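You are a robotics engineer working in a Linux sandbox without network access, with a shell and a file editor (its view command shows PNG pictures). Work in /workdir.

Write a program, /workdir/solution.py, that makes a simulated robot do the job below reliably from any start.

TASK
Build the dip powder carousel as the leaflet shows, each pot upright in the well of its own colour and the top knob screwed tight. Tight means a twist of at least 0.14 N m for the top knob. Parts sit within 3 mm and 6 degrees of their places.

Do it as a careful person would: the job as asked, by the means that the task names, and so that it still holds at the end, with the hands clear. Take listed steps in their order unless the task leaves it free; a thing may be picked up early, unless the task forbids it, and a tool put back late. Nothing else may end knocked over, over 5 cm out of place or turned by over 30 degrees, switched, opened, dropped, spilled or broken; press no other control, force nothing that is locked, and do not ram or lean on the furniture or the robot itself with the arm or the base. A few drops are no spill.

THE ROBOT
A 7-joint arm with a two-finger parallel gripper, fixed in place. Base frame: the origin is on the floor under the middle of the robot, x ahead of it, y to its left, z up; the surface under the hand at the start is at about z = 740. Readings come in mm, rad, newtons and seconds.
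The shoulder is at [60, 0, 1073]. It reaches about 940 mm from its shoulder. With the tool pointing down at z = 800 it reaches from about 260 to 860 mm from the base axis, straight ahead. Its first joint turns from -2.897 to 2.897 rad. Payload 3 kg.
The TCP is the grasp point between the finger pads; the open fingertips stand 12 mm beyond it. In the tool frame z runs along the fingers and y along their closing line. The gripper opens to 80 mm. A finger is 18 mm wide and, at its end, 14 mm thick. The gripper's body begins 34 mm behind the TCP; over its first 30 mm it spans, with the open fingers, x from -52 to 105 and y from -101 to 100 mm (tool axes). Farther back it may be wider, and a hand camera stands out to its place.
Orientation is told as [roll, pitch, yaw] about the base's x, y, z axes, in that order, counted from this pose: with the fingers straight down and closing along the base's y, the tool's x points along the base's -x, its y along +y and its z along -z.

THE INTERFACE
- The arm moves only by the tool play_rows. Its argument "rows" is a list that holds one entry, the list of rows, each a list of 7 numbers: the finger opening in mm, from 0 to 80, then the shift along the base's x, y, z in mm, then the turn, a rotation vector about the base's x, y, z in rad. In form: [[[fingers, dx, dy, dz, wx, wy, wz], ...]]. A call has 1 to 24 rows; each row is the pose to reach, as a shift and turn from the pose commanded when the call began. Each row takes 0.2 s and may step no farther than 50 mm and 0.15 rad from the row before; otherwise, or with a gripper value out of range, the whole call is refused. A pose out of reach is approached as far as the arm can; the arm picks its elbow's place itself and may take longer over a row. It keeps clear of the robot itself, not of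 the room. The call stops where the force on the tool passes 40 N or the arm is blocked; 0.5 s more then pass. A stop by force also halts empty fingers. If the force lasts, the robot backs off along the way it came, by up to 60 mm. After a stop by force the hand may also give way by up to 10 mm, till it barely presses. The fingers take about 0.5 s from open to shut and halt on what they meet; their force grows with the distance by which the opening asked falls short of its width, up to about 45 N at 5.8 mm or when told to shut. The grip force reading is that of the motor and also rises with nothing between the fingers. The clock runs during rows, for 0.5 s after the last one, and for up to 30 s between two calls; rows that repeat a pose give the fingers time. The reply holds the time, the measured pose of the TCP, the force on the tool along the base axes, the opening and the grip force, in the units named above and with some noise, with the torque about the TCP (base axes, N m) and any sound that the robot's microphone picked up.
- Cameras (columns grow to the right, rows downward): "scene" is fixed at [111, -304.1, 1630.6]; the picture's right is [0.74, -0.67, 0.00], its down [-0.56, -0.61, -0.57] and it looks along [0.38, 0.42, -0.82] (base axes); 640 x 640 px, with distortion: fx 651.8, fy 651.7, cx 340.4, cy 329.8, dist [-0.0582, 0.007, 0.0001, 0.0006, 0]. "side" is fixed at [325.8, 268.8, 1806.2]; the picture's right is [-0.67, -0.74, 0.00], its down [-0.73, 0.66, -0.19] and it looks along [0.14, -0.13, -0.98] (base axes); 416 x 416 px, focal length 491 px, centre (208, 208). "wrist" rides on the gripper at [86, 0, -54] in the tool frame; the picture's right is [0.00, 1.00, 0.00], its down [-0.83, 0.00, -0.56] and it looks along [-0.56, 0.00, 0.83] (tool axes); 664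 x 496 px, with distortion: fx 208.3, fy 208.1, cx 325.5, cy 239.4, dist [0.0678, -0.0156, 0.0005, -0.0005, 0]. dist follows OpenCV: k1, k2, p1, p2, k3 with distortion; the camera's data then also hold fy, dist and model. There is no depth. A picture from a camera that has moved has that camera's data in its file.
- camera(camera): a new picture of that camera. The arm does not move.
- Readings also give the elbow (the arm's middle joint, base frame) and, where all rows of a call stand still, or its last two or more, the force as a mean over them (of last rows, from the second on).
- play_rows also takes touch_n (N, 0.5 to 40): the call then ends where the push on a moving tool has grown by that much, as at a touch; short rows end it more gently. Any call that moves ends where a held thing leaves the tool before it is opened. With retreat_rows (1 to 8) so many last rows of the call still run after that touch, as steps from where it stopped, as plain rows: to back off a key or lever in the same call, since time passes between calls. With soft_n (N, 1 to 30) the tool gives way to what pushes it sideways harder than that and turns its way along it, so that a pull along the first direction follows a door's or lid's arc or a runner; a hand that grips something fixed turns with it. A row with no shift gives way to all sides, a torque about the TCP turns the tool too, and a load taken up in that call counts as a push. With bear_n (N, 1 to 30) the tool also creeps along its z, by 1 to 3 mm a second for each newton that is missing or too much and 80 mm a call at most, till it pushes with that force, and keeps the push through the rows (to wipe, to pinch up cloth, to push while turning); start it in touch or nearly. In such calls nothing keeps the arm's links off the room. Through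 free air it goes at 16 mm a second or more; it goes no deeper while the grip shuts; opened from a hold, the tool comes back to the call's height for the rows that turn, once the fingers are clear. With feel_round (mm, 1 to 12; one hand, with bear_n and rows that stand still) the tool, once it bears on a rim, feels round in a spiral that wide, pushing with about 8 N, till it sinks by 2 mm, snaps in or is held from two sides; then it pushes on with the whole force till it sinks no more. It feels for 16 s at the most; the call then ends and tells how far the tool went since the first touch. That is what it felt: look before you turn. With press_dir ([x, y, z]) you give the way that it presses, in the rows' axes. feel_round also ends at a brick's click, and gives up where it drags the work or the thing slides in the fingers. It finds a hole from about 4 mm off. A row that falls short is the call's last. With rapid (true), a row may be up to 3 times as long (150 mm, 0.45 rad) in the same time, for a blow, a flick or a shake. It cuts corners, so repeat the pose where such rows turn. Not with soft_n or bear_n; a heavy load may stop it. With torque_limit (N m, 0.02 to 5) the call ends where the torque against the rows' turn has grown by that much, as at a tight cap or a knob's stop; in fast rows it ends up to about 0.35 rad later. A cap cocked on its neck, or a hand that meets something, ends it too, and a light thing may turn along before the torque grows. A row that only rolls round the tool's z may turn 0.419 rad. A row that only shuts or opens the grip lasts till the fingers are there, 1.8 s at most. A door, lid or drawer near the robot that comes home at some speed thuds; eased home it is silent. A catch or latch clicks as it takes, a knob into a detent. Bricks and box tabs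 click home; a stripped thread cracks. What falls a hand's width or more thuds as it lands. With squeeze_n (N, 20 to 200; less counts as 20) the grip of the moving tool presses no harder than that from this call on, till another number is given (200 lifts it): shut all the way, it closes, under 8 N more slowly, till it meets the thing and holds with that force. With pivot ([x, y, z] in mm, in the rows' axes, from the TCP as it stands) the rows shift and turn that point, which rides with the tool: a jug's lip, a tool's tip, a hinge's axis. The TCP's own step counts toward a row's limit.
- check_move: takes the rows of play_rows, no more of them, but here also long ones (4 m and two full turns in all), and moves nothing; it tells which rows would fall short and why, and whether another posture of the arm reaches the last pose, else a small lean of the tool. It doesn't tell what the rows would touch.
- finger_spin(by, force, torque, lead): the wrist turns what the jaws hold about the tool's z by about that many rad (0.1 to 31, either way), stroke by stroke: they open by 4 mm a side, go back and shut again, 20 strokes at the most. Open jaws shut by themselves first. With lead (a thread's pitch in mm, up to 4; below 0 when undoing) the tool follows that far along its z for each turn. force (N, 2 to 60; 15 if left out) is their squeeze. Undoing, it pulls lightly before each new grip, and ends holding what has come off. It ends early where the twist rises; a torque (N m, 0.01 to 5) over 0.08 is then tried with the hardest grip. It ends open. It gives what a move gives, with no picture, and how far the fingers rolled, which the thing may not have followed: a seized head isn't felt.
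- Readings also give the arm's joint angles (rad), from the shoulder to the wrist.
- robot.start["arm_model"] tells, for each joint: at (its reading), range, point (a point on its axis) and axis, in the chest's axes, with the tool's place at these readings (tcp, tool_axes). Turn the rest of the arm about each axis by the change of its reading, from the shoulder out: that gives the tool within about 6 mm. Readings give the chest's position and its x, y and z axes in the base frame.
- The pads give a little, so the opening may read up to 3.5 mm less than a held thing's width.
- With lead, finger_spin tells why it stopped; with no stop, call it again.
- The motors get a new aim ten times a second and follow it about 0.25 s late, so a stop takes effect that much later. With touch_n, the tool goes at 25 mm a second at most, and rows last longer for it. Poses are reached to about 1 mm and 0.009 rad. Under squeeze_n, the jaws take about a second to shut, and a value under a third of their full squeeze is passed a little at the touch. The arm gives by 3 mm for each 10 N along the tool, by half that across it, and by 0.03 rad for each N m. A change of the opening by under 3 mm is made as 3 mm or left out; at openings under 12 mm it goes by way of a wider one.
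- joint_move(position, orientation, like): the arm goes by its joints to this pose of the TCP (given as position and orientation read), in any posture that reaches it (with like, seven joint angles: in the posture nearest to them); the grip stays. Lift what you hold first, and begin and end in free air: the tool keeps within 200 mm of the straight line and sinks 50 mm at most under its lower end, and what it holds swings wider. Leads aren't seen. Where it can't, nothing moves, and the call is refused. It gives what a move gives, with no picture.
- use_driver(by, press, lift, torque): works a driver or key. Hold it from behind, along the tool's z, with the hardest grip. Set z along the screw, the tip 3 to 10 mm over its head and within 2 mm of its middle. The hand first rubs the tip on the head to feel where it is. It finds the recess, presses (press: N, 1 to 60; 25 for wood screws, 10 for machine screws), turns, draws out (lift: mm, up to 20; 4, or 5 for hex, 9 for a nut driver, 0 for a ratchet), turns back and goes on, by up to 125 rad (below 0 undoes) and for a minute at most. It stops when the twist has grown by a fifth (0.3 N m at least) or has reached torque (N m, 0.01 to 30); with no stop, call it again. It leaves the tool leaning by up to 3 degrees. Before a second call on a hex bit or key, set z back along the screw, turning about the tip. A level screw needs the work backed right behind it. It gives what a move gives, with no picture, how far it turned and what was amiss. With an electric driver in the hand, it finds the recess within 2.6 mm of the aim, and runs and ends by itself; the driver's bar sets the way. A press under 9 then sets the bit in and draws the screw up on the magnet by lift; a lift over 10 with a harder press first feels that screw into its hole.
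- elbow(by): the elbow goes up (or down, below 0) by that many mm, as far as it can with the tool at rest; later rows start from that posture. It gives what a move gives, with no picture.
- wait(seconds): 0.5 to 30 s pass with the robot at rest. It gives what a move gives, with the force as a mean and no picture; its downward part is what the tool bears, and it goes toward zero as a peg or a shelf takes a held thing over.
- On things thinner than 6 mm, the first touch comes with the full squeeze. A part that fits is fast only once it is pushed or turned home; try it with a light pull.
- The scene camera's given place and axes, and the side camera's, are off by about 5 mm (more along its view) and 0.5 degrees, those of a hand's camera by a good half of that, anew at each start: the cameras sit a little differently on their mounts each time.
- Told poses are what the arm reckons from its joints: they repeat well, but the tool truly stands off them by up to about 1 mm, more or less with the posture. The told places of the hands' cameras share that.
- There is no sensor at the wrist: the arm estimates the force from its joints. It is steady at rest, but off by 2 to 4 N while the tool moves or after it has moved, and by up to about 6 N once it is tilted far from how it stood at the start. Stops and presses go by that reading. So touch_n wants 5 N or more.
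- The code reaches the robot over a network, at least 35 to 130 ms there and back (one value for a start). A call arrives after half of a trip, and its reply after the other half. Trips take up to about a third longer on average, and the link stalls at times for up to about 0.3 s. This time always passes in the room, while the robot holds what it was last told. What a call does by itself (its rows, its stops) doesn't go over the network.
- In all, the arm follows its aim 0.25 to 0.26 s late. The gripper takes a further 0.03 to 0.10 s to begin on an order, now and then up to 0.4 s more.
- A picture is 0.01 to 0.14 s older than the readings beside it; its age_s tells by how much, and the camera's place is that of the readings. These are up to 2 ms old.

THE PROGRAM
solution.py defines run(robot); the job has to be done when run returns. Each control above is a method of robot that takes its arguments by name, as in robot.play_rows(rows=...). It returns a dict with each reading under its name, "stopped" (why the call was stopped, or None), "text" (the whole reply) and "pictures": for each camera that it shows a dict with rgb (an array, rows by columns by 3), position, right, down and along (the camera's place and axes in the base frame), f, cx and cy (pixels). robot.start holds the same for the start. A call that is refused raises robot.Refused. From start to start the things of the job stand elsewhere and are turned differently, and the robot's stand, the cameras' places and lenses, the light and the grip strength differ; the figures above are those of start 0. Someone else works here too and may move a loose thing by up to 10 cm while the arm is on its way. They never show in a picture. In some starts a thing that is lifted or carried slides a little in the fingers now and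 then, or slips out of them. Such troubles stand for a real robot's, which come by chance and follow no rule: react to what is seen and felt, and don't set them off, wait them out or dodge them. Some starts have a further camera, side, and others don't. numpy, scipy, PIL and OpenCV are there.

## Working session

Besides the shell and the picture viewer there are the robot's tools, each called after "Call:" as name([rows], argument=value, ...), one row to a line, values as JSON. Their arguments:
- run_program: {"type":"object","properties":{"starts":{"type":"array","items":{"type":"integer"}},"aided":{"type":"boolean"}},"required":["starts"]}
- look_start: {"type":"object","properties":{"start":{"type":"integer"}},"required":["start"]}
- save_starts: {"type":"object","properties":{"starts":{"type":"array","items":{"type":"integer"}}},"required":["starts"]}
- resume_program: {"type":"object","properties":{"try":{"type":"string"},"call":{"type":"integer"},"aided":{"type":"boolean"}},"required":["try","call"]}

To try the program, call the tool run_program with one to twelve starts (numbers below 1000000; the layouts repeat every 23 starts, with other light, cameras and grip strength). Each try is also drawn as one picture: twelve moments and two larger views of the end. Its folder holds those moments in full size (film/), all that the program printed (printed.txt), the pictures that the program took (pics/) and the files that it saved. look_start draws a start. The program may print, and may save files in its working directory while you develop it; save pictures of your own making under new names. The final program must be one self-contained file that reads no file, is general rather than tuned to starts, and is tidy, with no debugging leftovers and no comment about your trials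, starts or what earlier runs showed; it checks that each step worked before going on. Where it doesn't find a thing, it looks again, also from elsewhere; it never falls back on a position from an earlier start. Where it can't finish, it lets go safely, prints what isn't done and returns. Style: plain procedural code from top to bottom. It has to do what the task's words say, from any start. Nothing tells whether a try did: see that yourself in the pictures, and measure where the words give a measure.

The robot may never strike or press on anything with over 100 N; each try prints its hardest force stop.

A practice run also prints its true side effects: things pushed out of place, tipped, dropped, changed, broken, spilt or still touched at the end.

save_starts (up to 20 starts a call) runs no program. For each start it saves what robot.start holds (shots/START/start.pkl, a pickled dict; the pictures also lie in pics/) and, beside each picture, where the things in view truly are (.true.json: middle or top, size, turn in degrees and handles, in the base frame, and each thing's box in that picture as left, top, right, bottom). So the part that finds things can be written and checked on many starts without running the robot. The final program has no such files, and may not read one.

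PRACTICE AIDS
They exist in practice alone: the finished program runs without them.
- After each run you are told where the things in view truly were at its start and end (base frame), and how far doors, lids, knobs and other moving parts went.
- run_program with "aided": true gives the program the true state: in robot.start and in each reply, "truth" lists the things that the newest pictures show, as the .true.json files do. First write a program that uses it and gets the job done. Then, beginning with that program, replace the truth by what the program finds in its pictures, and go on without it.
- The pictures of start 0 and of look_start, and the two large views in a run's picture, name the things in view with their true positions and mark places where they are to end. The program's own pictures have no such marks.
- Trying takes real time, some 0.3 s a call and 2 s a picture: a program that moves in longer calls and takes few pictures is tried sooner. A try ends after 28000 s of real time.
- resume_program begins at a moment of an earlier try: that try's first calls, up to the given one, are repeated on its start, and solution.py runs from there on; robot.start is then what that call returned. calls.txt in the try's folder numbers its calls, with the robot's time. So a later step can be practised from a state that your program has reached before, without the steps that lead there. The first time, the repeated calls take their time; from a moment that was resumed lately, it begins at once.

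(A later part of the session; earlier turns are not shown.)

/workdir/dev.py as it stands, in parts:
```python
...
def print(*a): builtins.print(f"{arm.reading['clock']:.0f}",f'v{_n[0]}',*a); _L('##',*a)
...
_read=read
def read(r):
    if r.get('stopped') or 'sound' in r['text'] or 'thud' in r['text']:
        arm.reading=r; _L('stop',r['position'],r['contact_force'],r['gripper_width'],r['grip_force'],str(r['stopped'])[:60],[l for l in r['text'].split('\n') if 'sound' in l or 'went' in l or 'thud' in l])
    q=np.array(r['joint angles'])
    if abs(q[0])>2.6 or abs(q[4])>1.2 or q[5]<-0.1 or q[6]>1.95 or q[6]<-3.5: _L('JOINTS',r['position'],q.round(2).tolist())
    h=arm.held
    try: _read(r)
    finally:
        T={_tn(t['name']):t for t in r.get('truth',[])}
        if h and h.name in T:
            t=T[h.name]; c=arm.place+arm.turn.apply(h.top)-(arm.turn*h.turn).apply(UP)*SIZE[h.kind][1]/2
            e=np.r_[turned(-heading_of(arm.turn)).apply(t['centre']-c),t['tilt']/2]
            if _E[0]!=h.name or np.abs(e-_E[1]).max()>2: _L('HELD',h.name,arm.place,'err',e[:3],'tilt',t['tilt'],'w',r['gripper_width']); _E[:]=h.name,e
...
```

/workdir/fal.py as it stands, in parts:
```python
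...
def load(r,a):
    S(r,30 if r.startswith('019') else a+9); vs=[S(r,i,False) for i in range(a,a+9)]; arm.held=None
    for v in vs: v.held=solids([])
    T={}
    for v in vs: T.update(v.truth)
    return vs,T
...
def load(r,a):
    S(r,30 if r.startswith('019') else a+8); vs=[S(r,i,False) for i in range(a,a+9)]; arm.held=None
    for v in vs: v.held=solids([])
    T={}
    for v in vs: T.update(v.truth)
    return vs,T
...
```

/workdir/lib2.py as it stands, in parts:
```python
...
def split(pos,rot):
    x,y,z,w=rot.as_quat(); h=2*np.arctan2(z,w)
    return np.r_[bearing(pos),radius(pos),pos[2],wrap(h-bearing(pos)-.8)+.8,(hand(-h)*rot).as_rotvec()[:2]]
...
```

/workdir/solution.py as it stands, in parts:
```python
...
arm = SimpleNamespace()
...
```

```bash
cd /workdir; cat src/d_move.py
```

```text
# ---------------------------------------------------------------- moving

def require(condition, trouble):
    if not condition:
        raise RuntimeError(trouble)


def read(reply):
    """Take in the readings of a call; notice if a held thing is gone."""
    arm.reading, arm.place = reply, np.array(reply["position"], float)
    arm.turn = Rotation.from_euler("xyz", reply["orientation"])
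    if arm.held and not grips(arm.held):
        arm.held = None
        raise RuntimeError("it slipped out of the fingers")


def extra_width(thing):
    """How much wider a thing is in a grip by its two ends than in the usual one."""
    return SIZE[thing.kind][1] - 0.5 - GRIP[thing.kind].width if thing.endwise else 0


def grips(thing):
    width = GRIP[thing.kind].width + extra_width(thing)
    return abs(arm.reading["gripper_width"] - width) < 2.2 and arm.reading["grip_force"] > 4


def in_hand(load, place, turn):
    """Where a load, given in the frame of the hand's pose, is with the hand in this pose."""
    thing = copy(load)
    thing.top, thing.turn = place + turn.apply(load.top), turn * load.turn
    return thing


def held_thing():
    return in_hand(arm.held, arm.place, arm.turn)


def hold(thing):
    """Note how a thing sits in the fingers, which centre it between them."""
    arm.held = copy(thing)
    arm.held.top, arm.held.turn = arm.turn.inv().apply(thing.top - arm.place) * [1, 0, 1], arm.turn.inv() * thing.turn


def look():
    return make_view(arm.robot.camera(camera="wrist")["pictures"]["wrist"])


def play(poses, **options):
    """Run through hand poses; False if something stopped the hand."""
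    for first in range(0, len(poses), 24):
        rows = [[arm.opening, *(place - arm.place), *(turn * arm.turn.inv()).as_rotvec()]
                for place, turn in poses[first:first + 24]]
        read(arm.robot.play_rows(rows=[np.array(rows).tolist()], **options))
        require("out of reach" not in arm.reading["text"], "the arm fell short")
        if arm.reading["stopped"]:
            return False
    return True


def polar(place, turn, usual_twist):
    """A hand pose as bearing, distance, height, the wrist's twist and two tilts."""
    twist = wrap(heading_of(turn) - bearing(place) - usual_twist) + usual_twist
    tilts = (turned(-heading_of(turn)) * turn).as_rotvec()[:2]
    return np.r_[bearing(place), span(place - SHOULDER), place[2], twist, tilts]


def from_polar(angle, distance, height, twist, *tilts):
    return round_shoulder(angle, distance, height), turned(angle + twist) * Rotation.from_rotvec([*tilts, 0])


def polar_ends(place, turn):
    """The hand's pose now and at a goal, with the twist counted so that the wrist stays within its range."""
    return polar(arm.place, arm.turn, -arm.reading["joint angles"][6]), polar(place, turn, 0.8)


def within_reach(poses):
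    """The poses of a path from here, drawn in toward the shoulder where the arm would be too short on the way."""
    lengths = np.array([np.linalg.norm(wrist_of(*pose)) for pose in [(arm.place, arm.turn), *poses]])
    excess = (lengths[1:] - max(700, lengths[0], lengths[-1])).clip(0)
    return [(place - over * unit(bearing(place)), turn) for (place, turn), over in zip(poses, excess)]


def glide(place, turn, step=42, **options):
    """Move to a pose along an arc round the shoulder, by about `step` a row."""
    start, end = polar_ends(place, turn)
    way = end - start
    length = np.linalg.norm([way[0] * max(start[1], end[1]), way[1], way[2]])
    count = int(max(length / step, (abs(way[0] + way[3]) + np.linalg.norm(way[4:])) / 0.12)) + 1
    shares = np.minimum(np.arange(1, count + 3) / count, 1)
    return play(within_reach([from_polar(*start + share * way) for share in shares]), **options)


def settle(place, turn):
    for _ in range(2):
        if np.linalg.norm(place - arm.place) > 0.4 or (turn * arm.turn.inv()).magnitude() > 0.006:
            require(glide(place, turn, 3), "the hand is blocked")


def creep(place, turn, step=5):
    """Move slowly; False if the hand or its load touches something."""
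    return glide(place, turn, step, touch_n=7)


def approach(place, turn):
    require(creep(place, turn) or creep(place, turn), "something is in the way")
    settle(place, turn)


def rise(height=CLEAR_HEIGHT):
    if arm.place[2] < height - 5:
        require(glide(at_height(arm.place, height), arm.turn, 20), "the hand is caught")


def straighten():
    """Undo the roll that the upper arm gathers as the arm picks its own postures, before a joint gets to its end."""
    if abs(arm.reading["joint angles"][2]) > 1.1:
        rise(HIGH_HEIGHT)
        angle, _, _, twist, *_ = polar(arm.place, arm.turn, 0.8)
        pose = {key: arm.reading[key] for key in ("position", "orientation")}
        read(arm.robot.joint_move(**pose, like=[angle, 0, 0, 2.3, 0, 1, -twist]))


def travel(place, turn):
    """Go to a pose above everything. Wide swings and turns are made well within reach and clear of the leaflet."""
    rise()
    straighten()
    if abs(bearing(place) - bearing(arm.place)) > 0.2 or (turn * arm.turn.inv()).magnitude() > 0.4:
        height = max(arm.place[2], place[2])
        for end, end_turn in ((arm.place, arm.turn), (place, turn)):
            if span(end - SHOULDER) > 735:
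                require(glide(round_shoulder(bearing(end), 700, height), end_turn), "the way is blocked")
    require(glide(place, turn), "the way is blocked")
    if abs((arm.reading["elbow"] - SHOULDER) @ unit(bearing(place) + np.pi / 2)) > 70:
        read(arm.robot.elbow(by=100))


def set_fingers(opening, **options):
    arm.opening = opening
    play([(arm.place, arm.turn)] * 3, **options)


# ---------------------------------------------------------------- room for the hand

def wrist_of(place, turn):
    """Where the forearm ends, from the shoulder."""
    fingers = turn.apply(-UP)
    flange = place - 210 * fingers - SHOULDER
    outward = flange - (flange @ fingers) * fingers
    return flange - 88 * outward / np.linalg.norm(outward)


def wrist_bend(place, turn):
    """The angle from the forearm to the fingers. If it falls below zero, the wrist may roll over and get stuck."""
    wrist, fingers = wrist_of(place, turn), turn.apply(-UP)
    length = np.linalg.norm(wrist)
    corner = np.arccos(min((length ** 2 + FOREARM ** 2 - UPPER_ARM ** 2) / (2 * length * FOREARM), 1))
    forearm_dip = np.arctan2(-wrist[2], span(wrist)) + corner + FOREARM_CRANK
    return np.arctan2(-fingers[2], fingers @ (wrist * FLAT) / span(wrist)) - forearm_dip


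def reachable(place, turn):
    in_range = -1.8 < polar(place, turn, 0.8)[3] < 3.35 and wrist_bend(place, turn) > -0.15
    return in_range and span(place - SHOULDER) > 240 and np.linalg.norm(wrist_of(place, turn)) < 710


def strain(place, turn):
    """A cost for poses in which the wrist is nearly straight, or rolls so that its last joint nears its end."""
    bend = wrist_bend(place, turn)
    roll = np.arctan2(turn.apply(-UP) @ unit(bearing(place) + np.pi / 2), max(bend, SAFE_BEND))
    return 40 * max(SAFE_BEND - bend, 0) + 10 * max(abs(polar(place, turn, 0.8)[3] + roll - 0.8) - 2.5, 0)


def hand_points(opening):
    """Points on the hand's hull in the frame of its pose: fingers, body, the box on its back and the camera."""
    half = opening / 2
    boxes = [(-9, 9, half, half + 14, -FINGERTIP, 7), (-10, 10, half + 3, half + 20, 12, 18),
             (-11, 11, half + 6, half + 26, 22, PALM), (-25, 25, 0, 102, PALM, 100), (25, 56, 0, 35, 46, 240),
             (-105, -25, 0, 26, 37, 90), (-118, -105, 0, 26, 60, 90)]
    points = []
    for x0, x1, y0, y1, z0, z1 in boxes:
        xs, ys = (np.linspace(low, high, int((high - low) / 7) + 2) for low, high in ((x0, x1), (y0, y1)))
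        points += [(x, side * y, z) for x in xs for y in ys for side in (-1, 1)
                   for z in (np.linspace(z0, z1, 4) if x in (x0, x1) or y == y1 else [z0])]
    return np.array(points)


def clearance(points, name):
    """The least distance of points from all things but the named one, the leaflet and the table."""
    blocks = solids(thing for thing in scene.things.values() if thing.name != name)
    beside = span(points[:, None] - blocks[:, :3]) - blocks[:, 3]
    gap = np.maximum(beside, points[:, None, 2] - blocks[:, 2]).min(initial=99)
    return min(gap, off_leaflet(points).min() - 10, 4 * (points[:, 2].min() - TABLE))


def roomiest(poses, opening, name, least=1):
    """The reachable pose with the most room for the hand at the least cost, or None."""
    hull = hand_points(opening)
    best, best_worth = None, -np.inf
    for pose in sorted(poses, key=lambda pose: pose.cost):
        ends = pose.place, at_height(pose.place, CLEAR_HEIGHT)
        if 10 - pose.cost > best_worth and all(reachable(end, pose.turn) for end in ends):
            room = clearance(pose.place + pose.turn.apply(hull), name)
            if room > least and min(room, 10) - pose.cost > best_worth:
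                best, best_worth = pose, min(room, 10) - pose.cost
    return best


def clear_route(start, end, radius):
    """A way over the table on which a load of this radius passes over few other things."""
    grid = ground((start + end) / 2, span(end - start) / 2 + 150, 8, CLEAR_HEIGHT + 30)
    distance, farthest = span(grid - SHOULDER), max(span(start - SHOULDER), span(end - SHOULDER), 720)
    barred = (grid @ scene.leaflet.away < scene.front) | (off_leaflet(grid) < 135)
    barred |= (distance < 300) | (distance > farthest)
    cost = 1 + np.clip(radius + 15 - free_radius(grid), 0, 25) / 3 + 12 * barred
    cost[[0, -1]] = cost[:, [0, -1]] = np.inf
    cell, last = (np.unravel_index(span(grid - place).argmin(), cost.shape) for place in (start, end))
    moves = [(i, j) for i in (-1, 0, 1) for j in (-1, 0, 1) if i or j]
    total = np.full(cost.shape, np.inf)
    total[last] = 0
    for _ in range(2 * len(grid)):
        total = np.min([total] + [np.roll(total, move, (0, 1)) + cost * np.hypot(*move) for move in moves], 0)
    route = [start]
    while cell != last:
        cell = min(((cell[0] + i, cell[1] + j) for i, j in moves), key=total.__getitem__)
        route.append(grid[cell])
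    route = np.array(route + [end]) * FLAT
    route[1:-1] = gaussian_filter1d(route, 1.2, axis=0, mode="nearest")[1:-1]
    return route


def carry(place, turn):
    """Bring the load to a pose, keeping it low and over free ground as far as that can be done."""
    radius, height = SIZE[arm.held.kind]
    disc = ground(0 * UP, 80, 16, 0)
    disc = np.r_[disc[span(disc) < radius], radius * circle(24)]
    load = arm.held.top + arm.held.turn.apply(np.r_[disc, disc - height * UP])
    hull = np.r_[hand_points(GRIP[arm.held.kind].width), load]
    route = clear_route(arm.place, place, radius)
    along = np.r_[0, np.cumsum(span(np.diff(route, axis=0)) + 1e-6)]
    start, end = polar_ends(place, turn)
    shares = np.linspace(0, 1, int(along[-1] / 28 + abs(end - start)[3:].sum() / 0.12) + 2)
    route = np.array([np.interp(shares * along[-1], along, column) for column in route.T]).T
    poses = [from_polar(bearing(point), span(point - SHOULDER), LOW_HEIGHT, *(start + share * (end - start))[3:])
             for point, share in zip(route, shares)]
    poses, needs = [(point * FLAT, each) for point, each in within_reach(poses)], []
    for point, each in poses:
        points = point + each.apply(hull)
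        levels = [z for z in np.arange(LOW_HEIGHT, CLEAR_HEIGHT, 10) if wrist_bend(point + z * UP, each) > SAFE_BEND]
        needs.append(next((z for z in levels if clearance(points + z * UP, None) > 14), CLEAR_HEIGHT))
    needs[0], needs[-1] = max(needs[0], arm.place[2]), max(needs[-1], place[2])
    rows_apart = abs(np.subtract.outer(*[np.arange(len(shares))] * 2))
    heights = (needs - 20 * (rows_apart - 1).clip(0)).max(1)
    require(glide(at_height(arm.place, heights[0]), arm.turn, 20), "it does not come free")
    poses = [(point + z * UP, each) for (point, each), z in zip(poses, heights)]
    require(play(poses[1:] + poses[-1:] * 2), "the way is blocked")
    approach(place, turn)
```

```bash
cd /workdir; cat src/e_job.py
```

```text
# ---------------------------------------------------------------- keeping track of the things

def top_part():
    """The part by which the carousel is seen from above."""
    return scene.things[next(name for name in ("teal turntable", "white turntable", "foot") if name in scene.done)]


def post_at(height):
    return at_height(scene.things["foot"].top, height)


def move_carousel(part):
    """Take over the place and the spin measured for the carousel's top part."""
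    require(part, "the carousel is not to be seen")
    scene.things[part.name].turn = turned(heading_of(part.turn))
    for name in scene.done & set(SEATED):
        scene.things[name].top = at_height(part.top, SEATED[name])


def find_carousel(view):
    part = top_part()
    move_carousel(measure(part, [view]) or find_turntable(part, [view], part.top, 150))


def variation():
    """Each new attempt at a step looks and grips from another side."""
    return (0, 1, -1)[scene.attempt % 3]


def look_around():
    """Pictures of the whole work area."""
    change = variation()
    inner = np.clip(scene.distance - 70, 420, 530) + 30 * change
    outer = min(scene.distance + 160, 700) + 30 * change
    stops = [(angle, inner, -0.3) for angle in (-0.65, -0.22, 0.22, 0.65)]
    stops += [(angle, outer, -0.05) for angle in (0.7, 0.42, 0.14, -0.14, -0.45)]
    views = []
    rise()
    arm.opening = 80
    for angle, distance, lean in stops:
        angle += scene.middle + 0.15 * change
        travel(round_shoulder(angle, distance, HIGH_HEIGHT), turned(angle, lean))
        views.append(look())
    return views


def look_from_above(place, twist=0.0):
    rise()
    if twist or span(place - arm.place) > 10:
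        travel(at_height(place, CLEAR_HEIGHT), turned(bearing(place) + twist + 0.6 * variation()))
    return look()


def note(things):
    scene.things.update({thing.name: thing for thing in things if thing and thing.name not in scene.done})


def take_stock(views):
    """Find the carousel, the leaflet and every loose part in pictures of the whole area."""
    area = views, round_shoulder(scene.middle, 550, TABLE), 600
    scene.things = {name: thing for name, thing in scene.things.items() if name in scene.done}
    part = top_part()
    move_carousel(find_foot(*area) if part.kind == "foot" else find_turntable(part, *area))
    note([find_turntable(new_thing(name, (TABLE + 33) * UP), *area) for name in WELLS if name not in scene.done])
    loose = [f"{colour} pot" for colour in COLOURS if f"{colour} pot" not in scene.done]
    note(find_pots(views, loose))
    last_seen, scene.leaflet = scene.leaflet, None
    scene.leaflet = find_leaflet(views) or last_seen
    require(scene.leaflet, "the leaflet is not to be seen")
    for name in loose:
        if name not in scene.things:
            due = colour_of(name) in WELLS.get(part.name, [])
            note([due and find_at_well(name, part, views) or find_fallen(name, *area)])
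    for _ in COPPER:
        missing = [name for name in COPPER if name not in scene.things]
        note(find_copper(views, missing, copper_places(*area)) if missing else [])


def calibrate(far_views):
    """Look at a loose turntable from several sides to learn how the camera sits on the hand."""
    turntable = scene.things.get("white turntable")
    require(turntable, "the white turntable is not to be seen")
    turntable = new_thing(turntable.name, at_height(turntable.top, TABLE + 32), heading_of(turntable.turn))
    views = []
    for twist, height in ((-1.3, 960), (-0.4, 850), (0.5, CLEAR_HEIGHT), (1.4, 850), (2.3, 960)):
        place, turn = at_height(turntable.top, height), turned(bearing(turntable.top) + twist)
        if reachable(place, turn) and clearance(place + turn.apply(hand_points(80)), None) > 15:
            travel(at_height(place, max(height, CLEAR_HEIGHT)), turn)
            approach(place, turn)
            views.append(look())
    require(len(views) > 2, "there is no room to look at the white turntable")
    found = [best_fit([turntable], [view], [10, 10, 3, 0.01, 0.01, 0.1]) for view in views + far_views]
    require(all(found[:len(views)]), "the white turntable is not where it was")
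    mount, error = solve_mount(turntable, [each.matches[0] for each in found if each])
    require(error < 0.4, "the pictures of the white turntable do not agree")
    scene.mount = mount


def survey():
    """Find everything anew; the first time also calibrate, and note where there is table to put things on."""
    views = look_around()
    if scene.spots:
        take_stock(views)
        return
    balance(views)
    take_stock(views)
    calibrate(views)
    take_stock(views)
    scene.spots = [thing.top for thing in scene.things.values() if thing.kind == "turntable"]
    scene.front = min(thing.top @ scene.leaflet.away for thing in scene.things.values())


# ---------------------------------------------------------------- taking and putting down

def levelled(thing):
    """The thing stood quite upright, unless it is tilted about as much as the mat's edge would tilt it."""
    if tilt_of(thing.turn) < 0.4 * (MAT - TABLE) / SIZE[thing.kind][0]:
        thing.turn = turned(heading_of(thing.turn))
    return thing


def upright_lean(turn):
    """The lean of the hand that stands a load upright which has this turn in it."""
    x, _, z = turn.apply(UP)
    return wrap(np.arctan2(x, z) + 0.3) - 0.3


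def opening_for(thing):
    return GRIP[thing.kind].open + 4 * fallen(thing)


def grip_pose(thing, heading, lean, cost=0.0):
    """The hand pose for a grip, tilted along with a thing that stands aslant, and the way to back off from it."""
    axis = thing.turn.apply(UP)
    if fallen(thing):
        place = middle_of(thing) + 4 * axis * FLAT + (3 - 7 * axis[2] + 3 * (thing.kind == "sleeve")) * UP
        turn, axis = turned(heading, lean), UP
    else:
        place = thing.top - GRIP[thing.kind].depth * axis
        turn = thing.turn * turned(heading - heading_of(thing.turn), lean)
    return SimpleNamespace(thing=thing, place=place, turn=turn, back=axis, heading=heading, lean=lean, cost=cost)


def ways_to_grip(thing):
    """Headings for the hand, each with the thing as it would be held.

    A lying sleeve may be stood on either end. A grip by both ends only serves to get a thing out of a tight spot.
    """
    axis = thing.turn.apply(UP)
    if abs(axis[2]) > 0.5:
        return [(bearing(thing.top) + twist, thing) for twist in np.radians(np.arange(-100, 191, 10))]
    reverse, endwise = copy(thing), copy(thing)
    reverse.top, reverse.turn = 2 * middle_of(thing) - thing.top, thing.turn * turned(0, np.pi)
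    endwise.endwise = True
    ways = [(0, thing), (np.pi / 2, endwise)] + [(0, reverse)] * (thing.kind == "sleeve")
    return [(np.arctan2(axis[1], axis[0]) + offset + side, way) for offset, way in ways for side in (0, np.pi)]


def choose_grip(name, fits, present=None):
    """The best grip, or None. `fits(heading, lean)` tells whether a grip will do for setting the thing in."""
    poses = []
    for (heading, thing), lean in product(ways_to_grip(scene.things[name]), LEANS):
        cost = abs(wrap(heading - bearing(thing.top) - 0.8 * variation()))
        if fallen(thing) and not thing.endwise:
            wanted = upright_lean(turned(heading, lean).inv() * thing.turn)
            cost += 20 * abs(wanted - np.clip(wanted, *LEAN_RANGE))
        else:
            cost += 8 * abs(lean) + (70 if thing.endwise else 30 * (not fits(heading, lean)))
        if present:
            cost += 5 * (abs(wrap(heading - present.heading)) + abs(lean - present.lean))
        poses.append(grip_pose(thing, heading, lean, cost))
        poses[-1].cost += strain(poses[-1].place, poses[-1].turn)
    return roomiest(poses, opening_for(scene.things[name]), name)


def close_on(pose):
    """Go down to a grip, shut the fingers and lift the thing off."""
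    thing, grip = pose.thing, GRIP[pose.thing.kind]
    approach(pose.place, pose.turn)
    set_fingers(max(grip.shut + extra_width(thing), 0), squeeze_n=grip.force)
    if not grips(thing) or arm.reading["grip_force"] < 11:
        set_fingers(max(arm.opening - 3, 0))
    require(grips(thing), "the fingers did not get hold of it")
    hold(thing)
    del scene.things[thing.name]
    arm.origin, arm.tried = middle_of(thing), []
    require(glide(arm.place + 12 * pose.back, arm.turn, 4), "it does not come off")


def take(name, fits):
    """Measure a loose thing from above and from close by, and pick it up. Tells whether the grip fits."""
    pose, views = None, []
    for stage in range(3):
        thing = levelled(scene.things[name])
        pose = choose_grip(name, fits, pose)
        require(pose, "there is no room to grip it")
        if stage == 0 or (pose.turn * arm.turn.inv()).magnitude() > 0.4:
            rise()
            arm.opening = opening_for(thing)
            travel(at_height(pose.place, CLEAR_HEIGHT), pose.turn)
        if stage > 0:
            approach(pose.place + 30 * pose.back, pose.turn)
        if stage < 2:
            views.append(look())
            found = measure(thing, views[-1:]) and measure(thing, views)
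            require(found, "it is not where it was")
            scene.things[name] = found
    fitting = not fallen(thing) and fits(pose.heading, pose.lean)
    close_on(pose)
    return fitting


def any_grip(heading, lean):
    return True


def is_slight(heading, lean):
    """Whether a grip leans little enough for work on the carousel."""
    return abs(lean) < 0.38


def fetch(name, fits=any_grip):
    """Take a part in a grip that fits. What is in the way, fallen or gripped otherwise is to be set aside first."""
    require(name in scene.things, "it is not to be seen")
    if choose_grip(name, fits) is None:
        others = [other for other in scene.things.values() if other.name not in {name, *scene.done, *WELLS}]
        for other in sorted(others, key=lambda other: span(other.top - scene.things[name].top))[:3]:
            if span(other.top - scene.things[name].top) < 130 and choose_grip(other.name, any_grip):
                take(other.name, any_grip)
                raise RuntimeError(f"the {other.name} has to make room")
    require(take(name, fits), "it has to be stood up and gripped anew")


def put_pose(top, heading, load, cost=0.0):
    """The hand pose that holds the load upright with its top at a place."""
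    turn = turned(heading, upright_lean(load.turn))
    return SimpleNamespace(place=top - turn.apply(load.top), turn=turn, cost=cost)


def nominal_load(kind, lean):
    turn = turned(0, lean).inv()
    return SimpleNamespace(top=turn.apply(GRIP[kind].depth * UP), turn=turn)


def release(opening=None):
    thing, arm.held = held_thing(), None
    scene.things[thing.name] = thing
    set_fingers(opening or GRIP[thing.kind].open)
    return thing


def set_aside():
    """Put the load down, as upright as the hand can turn it, where a turntable lay or where it came from."""
    load = arm.held
    radius = SIZE[load.kind][0]
    wanted = 0.0 if load.endwise else upright_lean(load.turn)
    leans = {np.clip(wanted, *np.multiply(LEAN_RANGE, share)) for share in (1, 0.92, 0.85, 0.78)}
    offsets = [0 * UP, *(45 * circle(8) if radius < 40 else [])]
    poses = []
    for spot in [spot + offset for spot in scene.spots for offset in offsets] + [arm.origin]:
        room = free_radius(spot) - radius
        cost = abs(span(spot - SHOULDER) - 480) / 60 - min(room, 80) / 10
        cost += 15 * (spot is arm.origin) + 30 * sum(span(spot - tried) < 50 for tried in arm.tried)
        for lean in leans if room > 0 else []:
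            for twist in np.arange(-1.5, 3.2, 0.4):
                turn = turned(bearing(spot) + twist, lean)
                x, y, top, _, height = solids([in_hand(load, 0 * UP, turn)])[0]
                place = at_height(spot, TABLE) - [x, y, top - height]
                effort = abs(twist + 0.3) + strain(place, turn) + 20 * abs(lean - wanted)
                poses.append(SimpleNamespace(place=place, turn=turn, spot=spot, cost=cost + effort))
    pose = roomiest(poses, GRIP[load.kind].open, None)
    require(pose, "there is no room to put it down")
    arm.tried.append(pose.spot)
    carry(pose.place + 25 * UP, pose.turn)
    require(not creep(pose.place - 9 * UP, pose.turn, 2), "the table is not to be felt")
    require(arm.place[2] < pose.place[2] + 18, "the spot to put it down is taken")
    release(GRIP[load.kind].open + 6)


def free_hand():
    """Put down what the hand holds and get it clear of everything."""
    if arm.held:
        straighten()
        set_aside()
    if arm.opening < arm.reading["gripper_width"] - 1:
        set_fingers(min(arm.reading["gripper_width"] + 8, 80))
    rise()


def hover(goal, gap):
    """Bring the load `gap` above the pose that `goal()` gives, once the carousel has been seen to be there."""
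    for _ in range(4):
        pose = goal()
        require(pose, "there is no room to set it in")
        carry(pose.place + gap * UP, pose.turn)
        find_carousel(look())
        pose = goal()
        if pose and span(pose.place - arm.place) < 5:
            approach(pose.place + gap * UP, pose.turn)
            return pose
    raise RuntimeError("the carousel does not stay put")


def feel_for_hole(reach):
    play([(arm.place, arm.turn)] * 2, bear_n=6, feel_round=reach, press_dir=[0, 0, -1])


# ---------------------------------------------------------------- the steps of the leaflet

def gap_over_post(name):
    """How far above its seat a part has to be to clear the post's tip."""
    return SEATED["foot"] + 15 + SIZE[name.split()[-1]][1] - SEATED[name]


def slide_onto_post(pose):
    """Lower a turntable or the sleeve over the post till it is about seated or the palm is just over the post's tip."""
    stop = max(pose.place[2] + 1, SEATED["foot"] + 3 - PALM)
    for _ in range(6):
        height = arm.place[2]
        if creep(at_height(arm.place, stop + 8), pose.turn, 3):
            creep(at_height(arm.place, stop), pose.turn, 1.5)
        if arm.place[2] > height - 1.5:
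            feel_for_hole(5)
        if arm.place[2] < stop + 9:
            return
    raise RuntimeError("it does not go over the post")


def add_to_carousel(name, yaw=0.0):
    scene.things[name] = new_thing(name, post_at(SEATED[name]), yaw)
    scene.done.add(name)


def loading_yaw(index):
    """The turntable's yaw that brings the well with this index to the front, on the side of the pots."""
    return bearing(scene.things["foot"].top) + np.radians(150 + 60 * index)


def measure_load():
    """See how the held turntable sits in the fingers, in which it may have slid."""
    load = held_thing()
    guesses = [shifted(load, np.r_[-drop * UP, yaw * UP]) for drop in (0, 7) for yaw in (0, -0.1, 0.1)]
    found = best_fit(guesses, [look()], [4, 4, 6, 0.1, 0.1, 0.08])
    require(found, "it has shifted in the fingers")
    if np.linalg.norm(found.top - load.top) > 2.5 or (found.turn * load.turn.inv()).magnitude() > 0.04:
        hold(found)


def fit_turntable(name):
    """Set a turntable on the post with its first well to the front."""
    def goal(load):
        heading = loading_yaw(0) - heading_of(turned(0, upright_lean(load.turn)) * load.turn)
        return put_pose(post_at(SEATED[name]), heading, load)

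    def fits(heading, lean):
        heading += loading_yaw(0) - heading_of(scene.things[name].turn)
        return is_slight(heading, lean) and abs(wrap(heading - bearing(post_at(0)) - 0.6)) < 2.2

    fetch(name, fits)
    pose = goal(arm.held)
    carry(pose.place + gap_over_post(name) * UP, pose.turn)
    measure_load()
    pose = goal(arm.held)
    approach(pose.place + gap_over_post(name) * UP, pose.turn)
    slide_onto_post(pose)
    measure_load()
    require(tilt_of(held_thing().turn) < 0.1, "it hangs askew")
    release()


def check_turntable(name):
    view = look_from_above(post_at(0))
    found = find_turntable(new_thing(name, post_at(SEATED[name])), [view], post_at(0), 150)
    require(found and abs(found.top[2] - SEATED[name]) < 3 and tilt_of(found.turn) < 0.07, "it is not on its seat")
    add_to_carousel(name)
    move_carousel(found)


def spin_turntable(turntable, angle):
    """Turn the turntable by the pot that is still held in its well, and end with that pot in the well's middle."""
    slack = np.sign(angle) * 2.2 / WELL_CIRCLE
    eased = (1 - np.cos(np.linspace(0, np.pi, int(16 * abs(angle)) + 4))) / 2
    axis, place, turn = turntable.top * FLAT, arm.place + UP, arm.turn
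    angles = np.r_[eased * (angle + slack), angle + slack, angle, angle]
    poses = [(axis + turned(part).apply(place - axis), turned(part) * turn) for part in angles]
    turntable.turn = turned(angle) * turntable.turn
    require(play(poses, touch_n=12), "the turntable does not turn")


def fit_pot(name):
    """Set a pot in its well, and by it turn the next well to the front."""
    colour, turntable = colour_of(name), top_part()

    def goal(load, least):
        top = lid_in_well(name, turntable)
        inward = bearing(turntable.top, top)
        poses = [put_pose(top, inward + aside, load, 10 * abs(aside)) for aside in (0, -0.15, 0.15)]
        return roomiest(poses, RELEASE_OPENING, name, least)

    usable = [lean for lean in LEANS if is_slight(0, lean) and goal(nominal_load("pot", lean), 1)]
    require(usable, "its well cannot be reached")
    fetch(name, lambda heading, lean: lean in usable)
    pose = hover(lambda: goal(arm.held, -1), 42)
    approach(pose.place + 20 * UP, pose.turn)
    require(not creep(pose.place - 11 * UP, pose.turn, 2), "the well's floor is not to be felt")
    if arm.place[2] > pose.place[2] + 4:
        feel_for_hole(4)
    require(arm.place[2] < pose.place[2] + 4, "it does not go down into its well")
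    angle = wrap(loading_yaw(min(WELLS[turntable.name].index(colour) + 1, 5)) - heading_of(turntable.turn))
    if abs(angle) > 0.025:
        spin_turntable(turntable, angle)
    release(RELEASE_OPENING)
    require(glide(arm.place + 30 * UP, arm.turn, 10), "the hand is caught")


def check_pot(name):
    def looks_seated(twist):
        view = look_from_above(well(turntable, colour), twist)
        find_carousel(view)
        return sits_in_well(name, turntable, [view])

    colour, turntable = colour_of(name), top_part()
    require(looks_seated(0) or looks_seated(1.5), "it does not sit in its well")
    scene.things.pop(name, None)
    turntable.filled = turntable.filled + [colour]
    scene.done.add(name)


def fit_sleeve(name):
    fetch(name, is_slight)
    slide_onto_post(hover(lambda: put_pose(post_at(SEATED[name]), bearing(post_at(0)), arm.held), gap_over_post(name)))
    release()


def check_sleeve(name):
    view = look_from_above(post_at(0))
    find_carousel(view)
    rim = post_at(SEATED[name]) + 8.3 * circle(24)
    rim = rim[in_sight(view, rim, solids([scene.things["foot"]]))]
    require(len(rim) and is_copper(*hues_at(view, rim)).mean() > 0.4, "it is not on the post")
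    add_to_carousel(name)


def set_knob_on_post(name):
    """The knob may lean on the mat's edge, so it is stood on the bare table and centred by a second, crosswise grip."""
    fetch(name)
    set_aside()
    knob = scene.things[name] = new_thing(name, at_height(scene.things[name].top, TABLE + SIZE["knob"][1]))
    across = [grip_pose(knob, heading_of(arm.turn) + side * np.pi / 2, 0) for side in (1, -1)]
    pose = roomiest(across, arm.opening, name)
    require(pose, "there is no room to grip it")
    approach(arm.place + 35 * UP, arm.turn)
    require(glide(pose.place + 35 * UP, pose.turn), "something is in the way")
    settle(pose.place + 35 * UP, pose.turn)
    found = measure(knob, [look()])
    require(found, "it is not where it was")
    if fallen(found):
        scene.things[name] = found
        fetch(name)
    else:
        close_on(pose)
    pose = hover(lambda: put_pose(post_at(SEATED["foot"] + SIZE["knob"][1]), bearing(post_at(0)), arm.held), 15)
    require(not creep(pose.place - 9 * UP, pose.turn, 1.2), "the post is not to be felt")
    if arm.place[2] > pose.place[2] - 1.5:
        feel_for_hole(4)
    require(arm.place[2] < pose.place[2] - 1, "it does not go onto the thread")
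    arm.held = None


def fit_knob(name):
    """Screw the knob down till it is tight; one that went tight too high up is first undone."""
    if scene.post_top < SEATED["foot"] + 6:
        set_knob_on_post(name)
    else:
        find_carousel(look_from_above(post_at(0)))
        arm.opening = GRIP["knob"].open
        approach(post_at(max(scene.post_top - 6, SEATED[name])), arm.turn)
    if scene.tight:
        scene.tight = False
        read(arm.robot.finger_spin(by=-12.6, force=30, lead=-THREAD_PITCH))
    turn = turned(bearing(post_at(0)))
    arm.opening = 44
    for _ in range(8):
        read(arm.robot.finger_spin(by=12.6, force=15, torque=KNOB_TORQUE, lead=THREAD_PITCH))
        scene.tight = "torque" in (arm.reading["stopped"] or "")
        if scene.tight:
            return
        require(glide(at_height(arm.place, SEATED[name] - 1), turn), "the hand is caught")
    raise RuntimeError("it does not get tight")


def check_knob(name):
    """Feel with the shut fingers how high the knob stands."""
    find_carousel(look_from_above(post_at(0)))
    set_fingers(0)
    approach(post_at(SEATED[name] + 16 + FINGERTIP), arm.turn)
    touched = not creep(post_at(SEATED["foot"] - 4 + FINGERTIP), arm.turn, 1.5)
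    scene.post_top = arm.place[2] - FINGERTIP
    rise()
    require(touched and scene.tight and abs(scene.post_top - SEATED[name]) < 3, "it is not tight on its seat")
    add_to_carousel(name)


def steps():
    """The leaflet's steps, each as the part's name, the way to fit it and the way to check it."""
    order = []
    for turntable, closing in zip(WELLS, (("sleeve", fit_sleeve, check_sleeve), ("knob", fit_knob, check_knob))):
        order.append((turntable, fit_turntable, check_turntable))
        order += [(f"{colour} pot", fit_pot, check_pot) for colour in WELLS[turntable]]
        order.append(closing)
    return order


def works(name, action):
    """Whether an action goes through; if not, the trouble is printed."""
    try:
        action()
        return True
    except (RuntimeError, arm.robot.Refused) as trouble:
        print(f"{name}: {trouble}")
        return False


def begin(robot):
    arm.robot, arm.held, arm.opening = robot, None, 80
    read(robot.start)
    camera = robot.start["pictures"]["scene"]
    aim = camera["position"] + np.array(camera["along"]) * (TABLE - camera["position"][2]) / camera["along"][2]
    scene.middle, scene.distance = bearing(aim), span(aim - SHOULDER)
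    scene.white, scene.mount = np.ones(3, np.float32), np.zeros(6)
    scene.things, scene.done = {"foot": new_thing("foot", SEATED["foot"] * UP)}, {"foot"}
    scene.leaflet, scene.spots, scene.attempt = None, [], 0
    scene.post_top, scene.tight = SEATED["foot"], False


def let_go():
    """Open the fingers at the first touch straight below, when no proper place can be had."""
    if arm.held:
        works("hand", partial(creep, at_height(arm.place, TABLE + 15), arm.turn, 3))
    if arm.held:
        release()
    rise()


def run(robot):
    begin(robot)
    known = False
    for name, fit_part, check_part in steps():
        for attempt in range(10):
            scene.attempt = attempt
            known = (known or works(name, survey)) and works(name, partial(fit_part, name))
            if not any(works(name, action) for action in (free_hand, free_hand, free_hand, let_go)):
                break
            if scene.spots and works(name, partial(check_part, name)):
                break
            known = False
        if name not in scene.done:
            print("Not done:", ", ".join(name for name, *_ in steps() if name not in scene.done))
            return
    works("hand", partial(rise, HIGH_HEIGHT))
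    print("The carousel is built.")
```

```bash
cd /workdir; sed -n 105,135p runs/041_start40/log.txt | cut -c1-250; echo ------; sed -n 225,275p runs/041_start44/log.txt | cut -c1-250; cat runs/041_start40/printed.txt runs/041_start44/printed.txt | cut -c1-200
```

```text
506 look 52 [ -11.7  668.1 1020.4] 
509 look 53 [ 176.4  662.5 1020. ] 
511 look 54 [ 354.9  604.7 1019.5] 
513 look 55 [ 524.2  485.3 1020.5] 
513 > fit_sleeve sleeve
532 look 56 [414.8 575.5 914.7] 
541 look 57 [414.5 575.7 794.6] 
545    grip twist 20 lean 0
551    width 21.1 30.9
551 > carry
559 look 58 [430.1 378.4 903.8] 
566 stop [430.2, 379.3, 875.8] [-0.5, 0.9, -0.6] 20.8 31.2 stopped in row 13: the force on the tool changed by as much  []
568 stop [429.5, 379.2, 859.6] [-0.8, 3.5, 0.1] 20.8 31.0 stopped in row 7: the force on the tool changed by as much a []
569 stop [429.7, 379.3, 858.8] [-3.1, 1.2, 1.3] 20.8 31.8 stopped in row 3: the force on the tool changed by as much a []
569 > feel_for_hole 5
573 stop [428.7, 379.5, 830.0] [0.7, -0.2, 1.5] 20.8 31.2 stopped in row 2: the force on the tool passed its limit at  ['the tool went since the first touch: [-0.6, 0.2, -25.2]']
573 > release
576 look 59 [428.8 379.  915.2] 
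576 > fit_turntable teal turntable
579 look 60 [632.7 260.3 914.8] 
588 look 61 [632.1 261.  800.3] 
592    grip twist 0 lean 0
599    width 25.6 31.3
599 > carry
608 look 62 [430.3 378.6 907.5] 
613 stop [429.6, 378.8, 879.6] [0.4, 0.9, -0.4] 25.6 31.1 stopped in row 11: the force on the tool changed by as much  []
618 look 63 [429.2 379.2 850. ] 
618 > release
621 look 64 [429.6 378.6 915.1] 
621 > fit_pot black pot
624 look 65 [124.9 574.3 914.9] 
------
996 > carry
1005 look 108 [375.6 358.5 892.9] 
1016 stop [374.7, 359.5, 851.2] [0.3, -0.2, 3.4] 38.4 15.3 stopped in row 13: the force on the tool changed by as much  []
1016 > spin_turntable 1.0725143925181087
1022 > release 45
1026 look 109 [414.2 317.  915.2] 
1026 > fit_pot white pot
1028 look 110 [239.9 398.4 914.3] 
1037 look 111 [240.9 399.8 803.2] 
1040    grip twist -10 lean 0
1050    width 38.1 14.8
1050 > carry
1058 look 112 [375.6 361.1 894.6] 
1067 stop [374.8, 360.8, 851.6] [-1.3, 0.4, 3.2] 38.1 15.1 stopped in row 13: the force on the tool changed by as much  []
1067 > spin_turntable 0.0478143399419082
1069 > release 45
1074 look 113 [374.7 357.9 915.1] 
1074 > fit_knob knob
1076 look 114 [408.2 595.5 914.6] 
1084 look 115 [407.5 594.1 790.5] 
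1088    grip twist 0 lean 0
1096    width 29.1 27.5
1096 > set_aside
1096 > carry
1112 stop [508.5, 176.7, 759.0] [0.0, 1.6, 0.7] 29.1 27.3 stopped in row 14: the force on the tool passed its limit at []
1112 > release 56
1122 look 116 [508.2 176.7 791.9] 
1122    grip twist 73 lean 0
1128    width 29.4 27.1
1128 > carry
1136 look 117 [430.7 372.7 895.5] 
1141 stop [430.4, 373.0, 876.8] [0.7, 0.4, 2.2] 29.1 26.8 stopped in row 17: the force on the tool changed by as much  []
1301 stop [430.6, 373.7, 873.8] [-0.4, 0.3, 0.9] 44.8 0.0 the twist at the wrist rose to the torque asked for []
1302 look 118 [430.4 373.7 914.9] 
1311 stop [430.6, 372.8, 888.1] [-1.1, 2.1, 3.3] 0.0 20.3 stopped in row 13: the force on the tool changed by as much  []
1312 post_top 876.1
1314 ## The carousel is built.
488 v45 sleeve: it is not where it was
494 v46 sleeve: it is not on the post
1156 v93 The carousel is built.
118 v16 white turntable: it slipped out of the fingers
121 v17 white turntable: it is not on its seat
602 v61 teal turntable: it slipped out of the fingers
606 v62 teal turntable: it is not on its seat
769 v82 grey pot: it slipped out of the fingers
777 v84 grey pot: it does not sit in its well
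1314 v118 The carousel is built.
```

```bash
cd /workdir; cat src/a_head.py
```

```text
"""Build the dip powder carousel. Lengths are in mm, angles in rad, forces in N.

A thing's pose is the middle of its top face and its turn. A hand pose is the
place of the TCP and the turn from the pose with the fingers straight down.
"""
from copy import copy
from functools import partial
from itertools import product
from types import SimpleNamespace

import cv2
import numpy as np
from scipy.ndimage import gaussian_filter1d, maximum_filter
from scipy.optimize import least_squares, linear_sum_assignment
from scipy.spatial.transform import Rotation

UP = np.array([0.0, 0.0, 1.0])
FLAT = np.array([1.0, 1.0, 0.0])
TOOL_DOWN = np.diag([-1.0, 1.0, -1.0])
SHOULDER = np.array([60.0, 0.0, 1073.0])
UPPER_ARM, FOREARM, FOREARM_CRANK, SAFE_BEND = 326.6, 392.8, 0.212, 0.12
TABLE, MAT = 740.0, 746.0

# Radius and height of each kind of part.
SIZE = {"foot": (70, 124), "turntable": (82, 32), "pot": (20, 34), "sleeve": (11, 28), "knob": (15, 23)}
COPPER = ("sleeve", "knob")
# The small parts' convex outlines, as radius and height from the middle.
PROFILE = {"pot": [(18.5, -17), (20, 6), (20, 16), (19, 17)], "sleeve": [(11, -14), (11, 14)],
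           "knob": [(8.5, -11.5), (15.3, -6.5), (15.3, 6), (9.5, 10), (3, 11.5)]}
# The tilts at which a small part may come to rest, and that of the sleeve when it stands on the mat's edge.
TILTS = {"pot": (0, np.pi / 2, np.pi), "sleeve": (0, np.pi / 2), "knob": (0, 0.45, np.pi / 2, np.pi)}
SLEEVE_ASLANT = 0.31
# Heights of the parts' tops in the finished carousel.
SEATED = {"foot": 864.0, "white turntable": 792.0, "sleeve": 820.0, "teal turntable": 852.0, "knob": 876.0}
WELL_CIRCLE, WELL_FLOOR, WELL_WALL = 57.0, 27.0, 9.0
THREAD_PITCH, KNOB_TORQUE = 1.25, 0.22
LEAFLET_WIDTH, LEAFLET_SLOPE = 420.0, np.radians(60)

# The leaflet's order, which also runs clockwise round each turntable.
WELLS = {"white turntable": ["purple", "blue", "green", "yellow", "orange", "red"],
         "teal turntable": ["black", "grey", "brown", "beige", "pink", "white"]}
# Colours as fractions of the white of a lid.
WOOD, TEAL = np.array([0.733, 0.614, 0.471]), np.array([0.31, 0.65, 0.63])
COLOURS = {"purple": (0.53, 0.33, 0.72), "blue": (0.26, 0.39, 0.81), "green": (0.29, 0.65, 0.33),
           "yellow": (1.01, 0.87, 0.24), "orange": (1.03, 0.52, 0.24), "red": (0.84, 0.24, 0.27),
           "black": (0.18, 0.18, 0.18), "grey": (0.51, 0.53, 0.55), "brown": (0.40, 0.26, 0.18),
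           "beige": (0.83, 0.67, 0.51), "pink": (0.94, 0.59, 0.72), "white": (1.0, 1.0, 1.0)}

# How each kind is gripped: depth of the TCP under its top, finger opening before and during the grip,
# the width that the fingers then read, and the most force. The pots break in a hard grip.
GRIP = {"turntable": SimpleNamespace(depth=3, open=46, shut=0, width=25.4, force=200),
        "pot": SimpleNamespace(depth=7, open=50, shut=35.5, width=37.6, force=20),
        "sleeve": SimpleNamespace(depth=3, open=44, shut=0, width=21.0, force=200),
        "knob": SimpleNamespace(depth=6, open=50, shut=0, width=28.8, force=200)}
RELEASE_OPENING, FINGERTIP, PALM = 45, 12, 34
# Leans of the hand to try for a grip, and the most that it can lean close to the table.
LEANS, LEAN_RANGE = (-0.8, -0.65, -0.5, -0.35, -0.2, 0, 0.16, 0.23, 0.3, 0.4), (-1.05, 0.4)
# Heights of the TCP at which a load passes over the loose parts, over everything, and well clear of everything.
LOW_HEIGHT, CLEAR_HEIGHT, HIGH_HEIGHT = 834.0, 915.0, 1020.0
# How far a measurement may take each kind from its known pose: x, y, z and the turns about them.
PLAY = {"foot": (8, 8, 0.3, 0.002, 0.002, 0.001), "turntable": (8, 8, 1, 0.01, 0.01, 0.1),
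        "pot": (6, 6, 2, 0.1, 0.1, 0.001), "sleeve": (6, 6, 0.3, 0.01, 0.01, 0.001)}

arm = SimpleNamespace()
scene = SimpleNamespace()


# ---------------------------------------------------------------- geometry

def unit(angle):
    return np.stack([np.cos(angle), np.sin(angle), np.zeros_like(angle, float)], -1)


def wrap(angle):
    return (angle + np.pi) % (2 * np.pi) - np.pi


def span(vector):
    """Length as seen from above."""
    return np.hypot(vector[..., 0], vector[..., 1])


def bearing(point, origin=SHOULDER):
    return np.arctan2(point[1] - origin[1], point[0] - origin[0])


def at_height(place, height):
    return place * FLAT + height * UP


def round_shoulder(angle, distance, height):
    return at_height(SHOULDER + distance * unit(angle), height)


def circle(count):
    return unit(np.arange(count) * 2 * np.pi / count)


def turned(heading, lean=0.0):
    """A turn about the vertical; with a lean, the hand's camera side goes down."""
    return Rotation.from_euler("xyz", [0, -lean, heading])


def heading_of(turn):
    _, _, z, w = turn.as_quat()
    return wrap(2 * np.arctan2(z, w))


def tilt_of(turn):
    return np.arccos(np.clip(turn.apply(UP)[2], -1, 1))


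def new_thing(name, top, yaw=0.0):
    return SimpleNamespace(name=name, kind=name.split()[-1], top=np.array(top, float), turn=turned(yaw),
                           filled=[], endwise=False)


def colour_of(name):
    return name.split()[0]


def fallen(thing):
    return tilt_of(thing.turn) > 1


def middle_of(thing):
    return thing.top - thing.turn.apply(SIZE[thing.kind][1] / 2 * UP)


def well(turntable, colour):
    """The middle of a well's floor."""
    angle = -WELLS[turntable.name].index(colour) * np.pi / 3
    return turntable.top + turntable.turn.apply(WELL_CIRCLE * unit(angle) - WELL_FLOOR * UP)


def solids(things):
    """Upright cylinders round these things, as rows of x, y, top, radius, height."""
    rows = []
    for thing in things:
        radius, height = SIZE[thing.kind]
        if thing.kind == "foot":
            rows += [[*thing.top, 4.5, height], [*thing.top - 104 * UP, 20, 20], [*thing.top - 110 * UP, radius, 14]]
        elif thing.kind == "turntable":
            rows += [[*thing.top, 13, height], [*thing.top - 18 * UP, radius, 14]]
            rows += [[*well(thing, colour) + 34 * UP, *SIZE["pot"]] for colour in thing.filled]
        else:
            tilt = tilt_of(thing.turn)
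            rise = radius * np.sin(tilt) + height / 2 * abs(np.cos(tilt))
            spread = min(radius + height / 2 * np.sin(tilt), np.hypot(radius, height / 2))
            rows.append([*middle_of(thing) + rise * UP, spread, 2 * rise])
    return np.array(rows).reshape(-1, 5)


def free_radius(points):
    """How far points lie from the nearest thing, as seen from above."""
    blocks = solids(scene.things.values())
    return (span(points[..., None, :] - blocks[:, :3]) - blocks[:, 3]).min(-1)


def before_leaflet(points):
    """How far points lie in front of the leaflet's plane."""
    return (points - scene.leaflet.foot) @ (np.cos(LEAFLET_SLOPE) * UP - np.sin(LEAFLET_SLOPE) * scene.leaflet.away)


def beside_leaflet(points):
    return abs((points - scene.leaflet.foot) @ np.cross(UP, scene.leaflet.away)) - LEAFLET_WIDTH / 2 - 15


def off_leaflet(points):
    return np.maximum(before_leaflet(points), beside_leaflet(points))
```

```bash
cd /workdir; ls runs/041_start44 | head -20; grep -n "passed its limit" runs/041_start44/calls.txt runs/041_start40/calls.txt | cut -c1-600; sed -n 1,3p runs/041_start44/calls.txt | cut -c1-300; awk '$0 ~ /111[0-3]\./' runs/041_start44/calls.txt | cut -c1-400 | head
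```

```text
calls.txt
film
film.png
log.txt
pics
printed.txt
solution.py
v1.pkl
v10.pkl
v100.pkl
v101.pkl
v102.pkl
v103.pkl
v104.pkl
v105.pkl
v106.pkl
v107.pkl
v108.pkl
v109.pkl
v11.pkl
1 1.8 s play_rows
2 1.8 s camera
3 3.8 s play_rows
648 1111.8 s play_rows
649 1113.2 s play_rows
```

```bash
cd /workdir; cat > t70.py <<'E'
import pickle,glob,re,numpy as np
for d in sorted(glob.glob('shots/*'),key=lambda s:int(s.split('/')[1])):
    try: r=pickle.load(open(d+'/start.pkl','rb'))
    except Exception as e: continue
    n=int(d.split('/')[1])
    q=np.array(r['joint angles'])
    if n%23 in (19,22) or abs(q[0])>2.2: print(n,n%23,q,r['position'])
E
python t70.py; ls shots | wc -l
```

```text
15
```

Call:
save_starts(starts=[42,45])

```text
shots/42: start.pkl, pics/000_scene.true.json, pics/000_wrist.true.json, pics/000_side.true.json
shots/45: start.pkl, pics/000_scene.true.json, pics/000_wrist.true.json, pics/000_side.true.json
```

```bash
cd /workdir; cat > t70.py <<'E'
import pickle,glob,re,numpy as np
for d in sorted(glob.glob('shots/*'),key=lambda s:int(s.split('/')[1])):
    try: r=pickle.load(open(d+'/start.pkl','rb'))
    except Exception as e: print(d,e); continue
    n=int(d.split('/')[1])
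    q=np.array(r['joint angles'])
    print(n,n%23,q,r['position'],r['orientation'])
E
python t70.py; for s in 19 22; do ls -d runs/*start$s; done; cat runs/041_start42/printed.txt | tail -20
```

```text
0 0 [ 1.150e+00 -4.700e-02  9.000e-03  2.110e+00  2.000e-03  1.079e+00
  1.157e+00] [273.8, 488.4, 1076.8] [0.0, 0.0, 0.0]
1 1 [ 0.592 -0.682 -0.204  2.663 -0.14   1.154  0.489] [378.4, 121.6, 1081.5] [0.0, 0.0, 0.0]
2 2 [ 1.419 -0.127  0.501  2.246  0.073  1.009  1.878] [-118.4, 470.8, 1053.6] [0.0, 0.002, 0.0]
3 3 [ 0.705 -0.372  0.983  2.449  0.382  0.941  1.422] [-4.6, 449.0, 1013.4] [0.002, -0.002, 0.0]
4 4 [-0.042 -0.274 -0.154  2.468 -0.051  0.946 -0.161] [493.9, -87.6, 1034.5] [0.0, 0.0, 0.0]
5 5 [ 1.311e+00 -2.460e-01  5.000e-03  2.517e+00  2.000e-03  8.710e-01
  1.314e+00] [170.9, 423.4, 1008.3] [0.0, 0.0, 0.0]
6 6 [ 1.323 -0.375  0.028  2.621  0.012  0.894  1.34 ] [147.8, 390.5, 1014.4] [0.0, 0.0, 0.0]
7 7 [ 0.995 -0.29   0.01   2.512  0.003  0.922  1.002] [291.7, 364.5, 1025.3] [-0.002, 0.0, 0.001]
8 8 [ 5.520e-01 -3.090e-01  2.000e-03  2.637e+00  0.000e+00  8.130e-01
  5.530e-01] [405.7, 213.4, 988.2] [0.0, 0.0, 0.001]
9 9 [ 1.058 -0.382  0.702  2.332  0.269  1.121  1.604] [-52.2, 442.3, 1087.5] [0.0, -0.002, 0.0]
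10 10 [ 0.604 -0.346  0.033  2.412  0.012  1.077  0.628] [409.1, 259.9, 1081.0] [-0.002, 0.001, 0.002]
11 11 [ 1.325e+00 -6.300e-02  3.000e-03  2.187e+00  2.000e-03  1.018e+00
  1.328e+00] [184.5, 505.5, 1054.6] [0.0, 0.002, 0.0]
42 19 [ 1.874 -0.01   0.171  2.304  0.003  0.85   2.044] [-172.5, 453.6, 991.1] [-0.001, 0.0, -0.002]
45 22 [ 1.504 -0.031  0.463  2.316  0.019  0.853  1.953] [-135.1, 465.8, 993.7] [-0.001, 0.0, 0.0]
237 7 [ 1.121e+00 -2.060e-01  5.000e-03  2.251e+00  2.000e-03  1.096e+00
  1.127e+00] [268.5, 436.2, 1089.9] [0.0, 0.0, -0.003]
239 9 [ 1.121 -0.237  0.396  2.306  0.105  1.058  1.456] [76.0, 474.3, 1073.8] [0.0, 0.0, 0.0]
259 6 [ 8.17e-01 -2.86e-01  5.00e-03  2.45e+00  2.00e-03  9.77e-01  8.20e-01] [360.9, 324.1, 1045.6] [0.0, 0.0, 0.0]
runs/039_start19
runs/039_start22
Traceback (most recent call last):
  File "solution.py", line 1503, in run
    begin(robot)
    ~~~~~^^^^^^^
  File "solution.py", line 1483, in begin
    read(robot.start)
    ~~~~^^^^^^^^^^^^^
  File "solution.py", line 1544, in read
    if abs(q[0])>2.6 or abs(q[4])>1.2 or q[5]<-0.1 or q[6]>1.95 or q[6]<-3.5: _L('JOINTS',r['position'],q.round(2).tolist())
                                                                              ~~^^^^^^^^^^^^^^^^^^^^^^^^^^^^^^^^^^^^^^^^^^^^
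  File "solution.py", line 1524, in _L
    def _L(*a): builtins.print(f"{arm.reading['clock']:.0f}",*a,file=_log,flush=True)
                                  ^^^^^^^^^^^
AttributeError: 'types.SimpleNamespace' object has no attribute 'reading'
```

```bash
cd /workdir; python - <<'E'
s=open('dev.py').read()
s=s.replace("def read(r):\n    if r.get('stopped')","def read(r):\n    arm.reading=r\n    if r.get('stopped')")
open('dev.py','w').write(s)
E
cat src/[a-e]_*.py > solution.py; wc -l solution.py; python -m pyflakes solution.py 2>&1 | head; awk 'length>120' solution.py | wc -l; grep -n "open(\|pickle\|truth" solution.py | head; cp solution.py solution_042.py
```

```text
1518 solution.py
python3.13: No module named pyflakes
0
```

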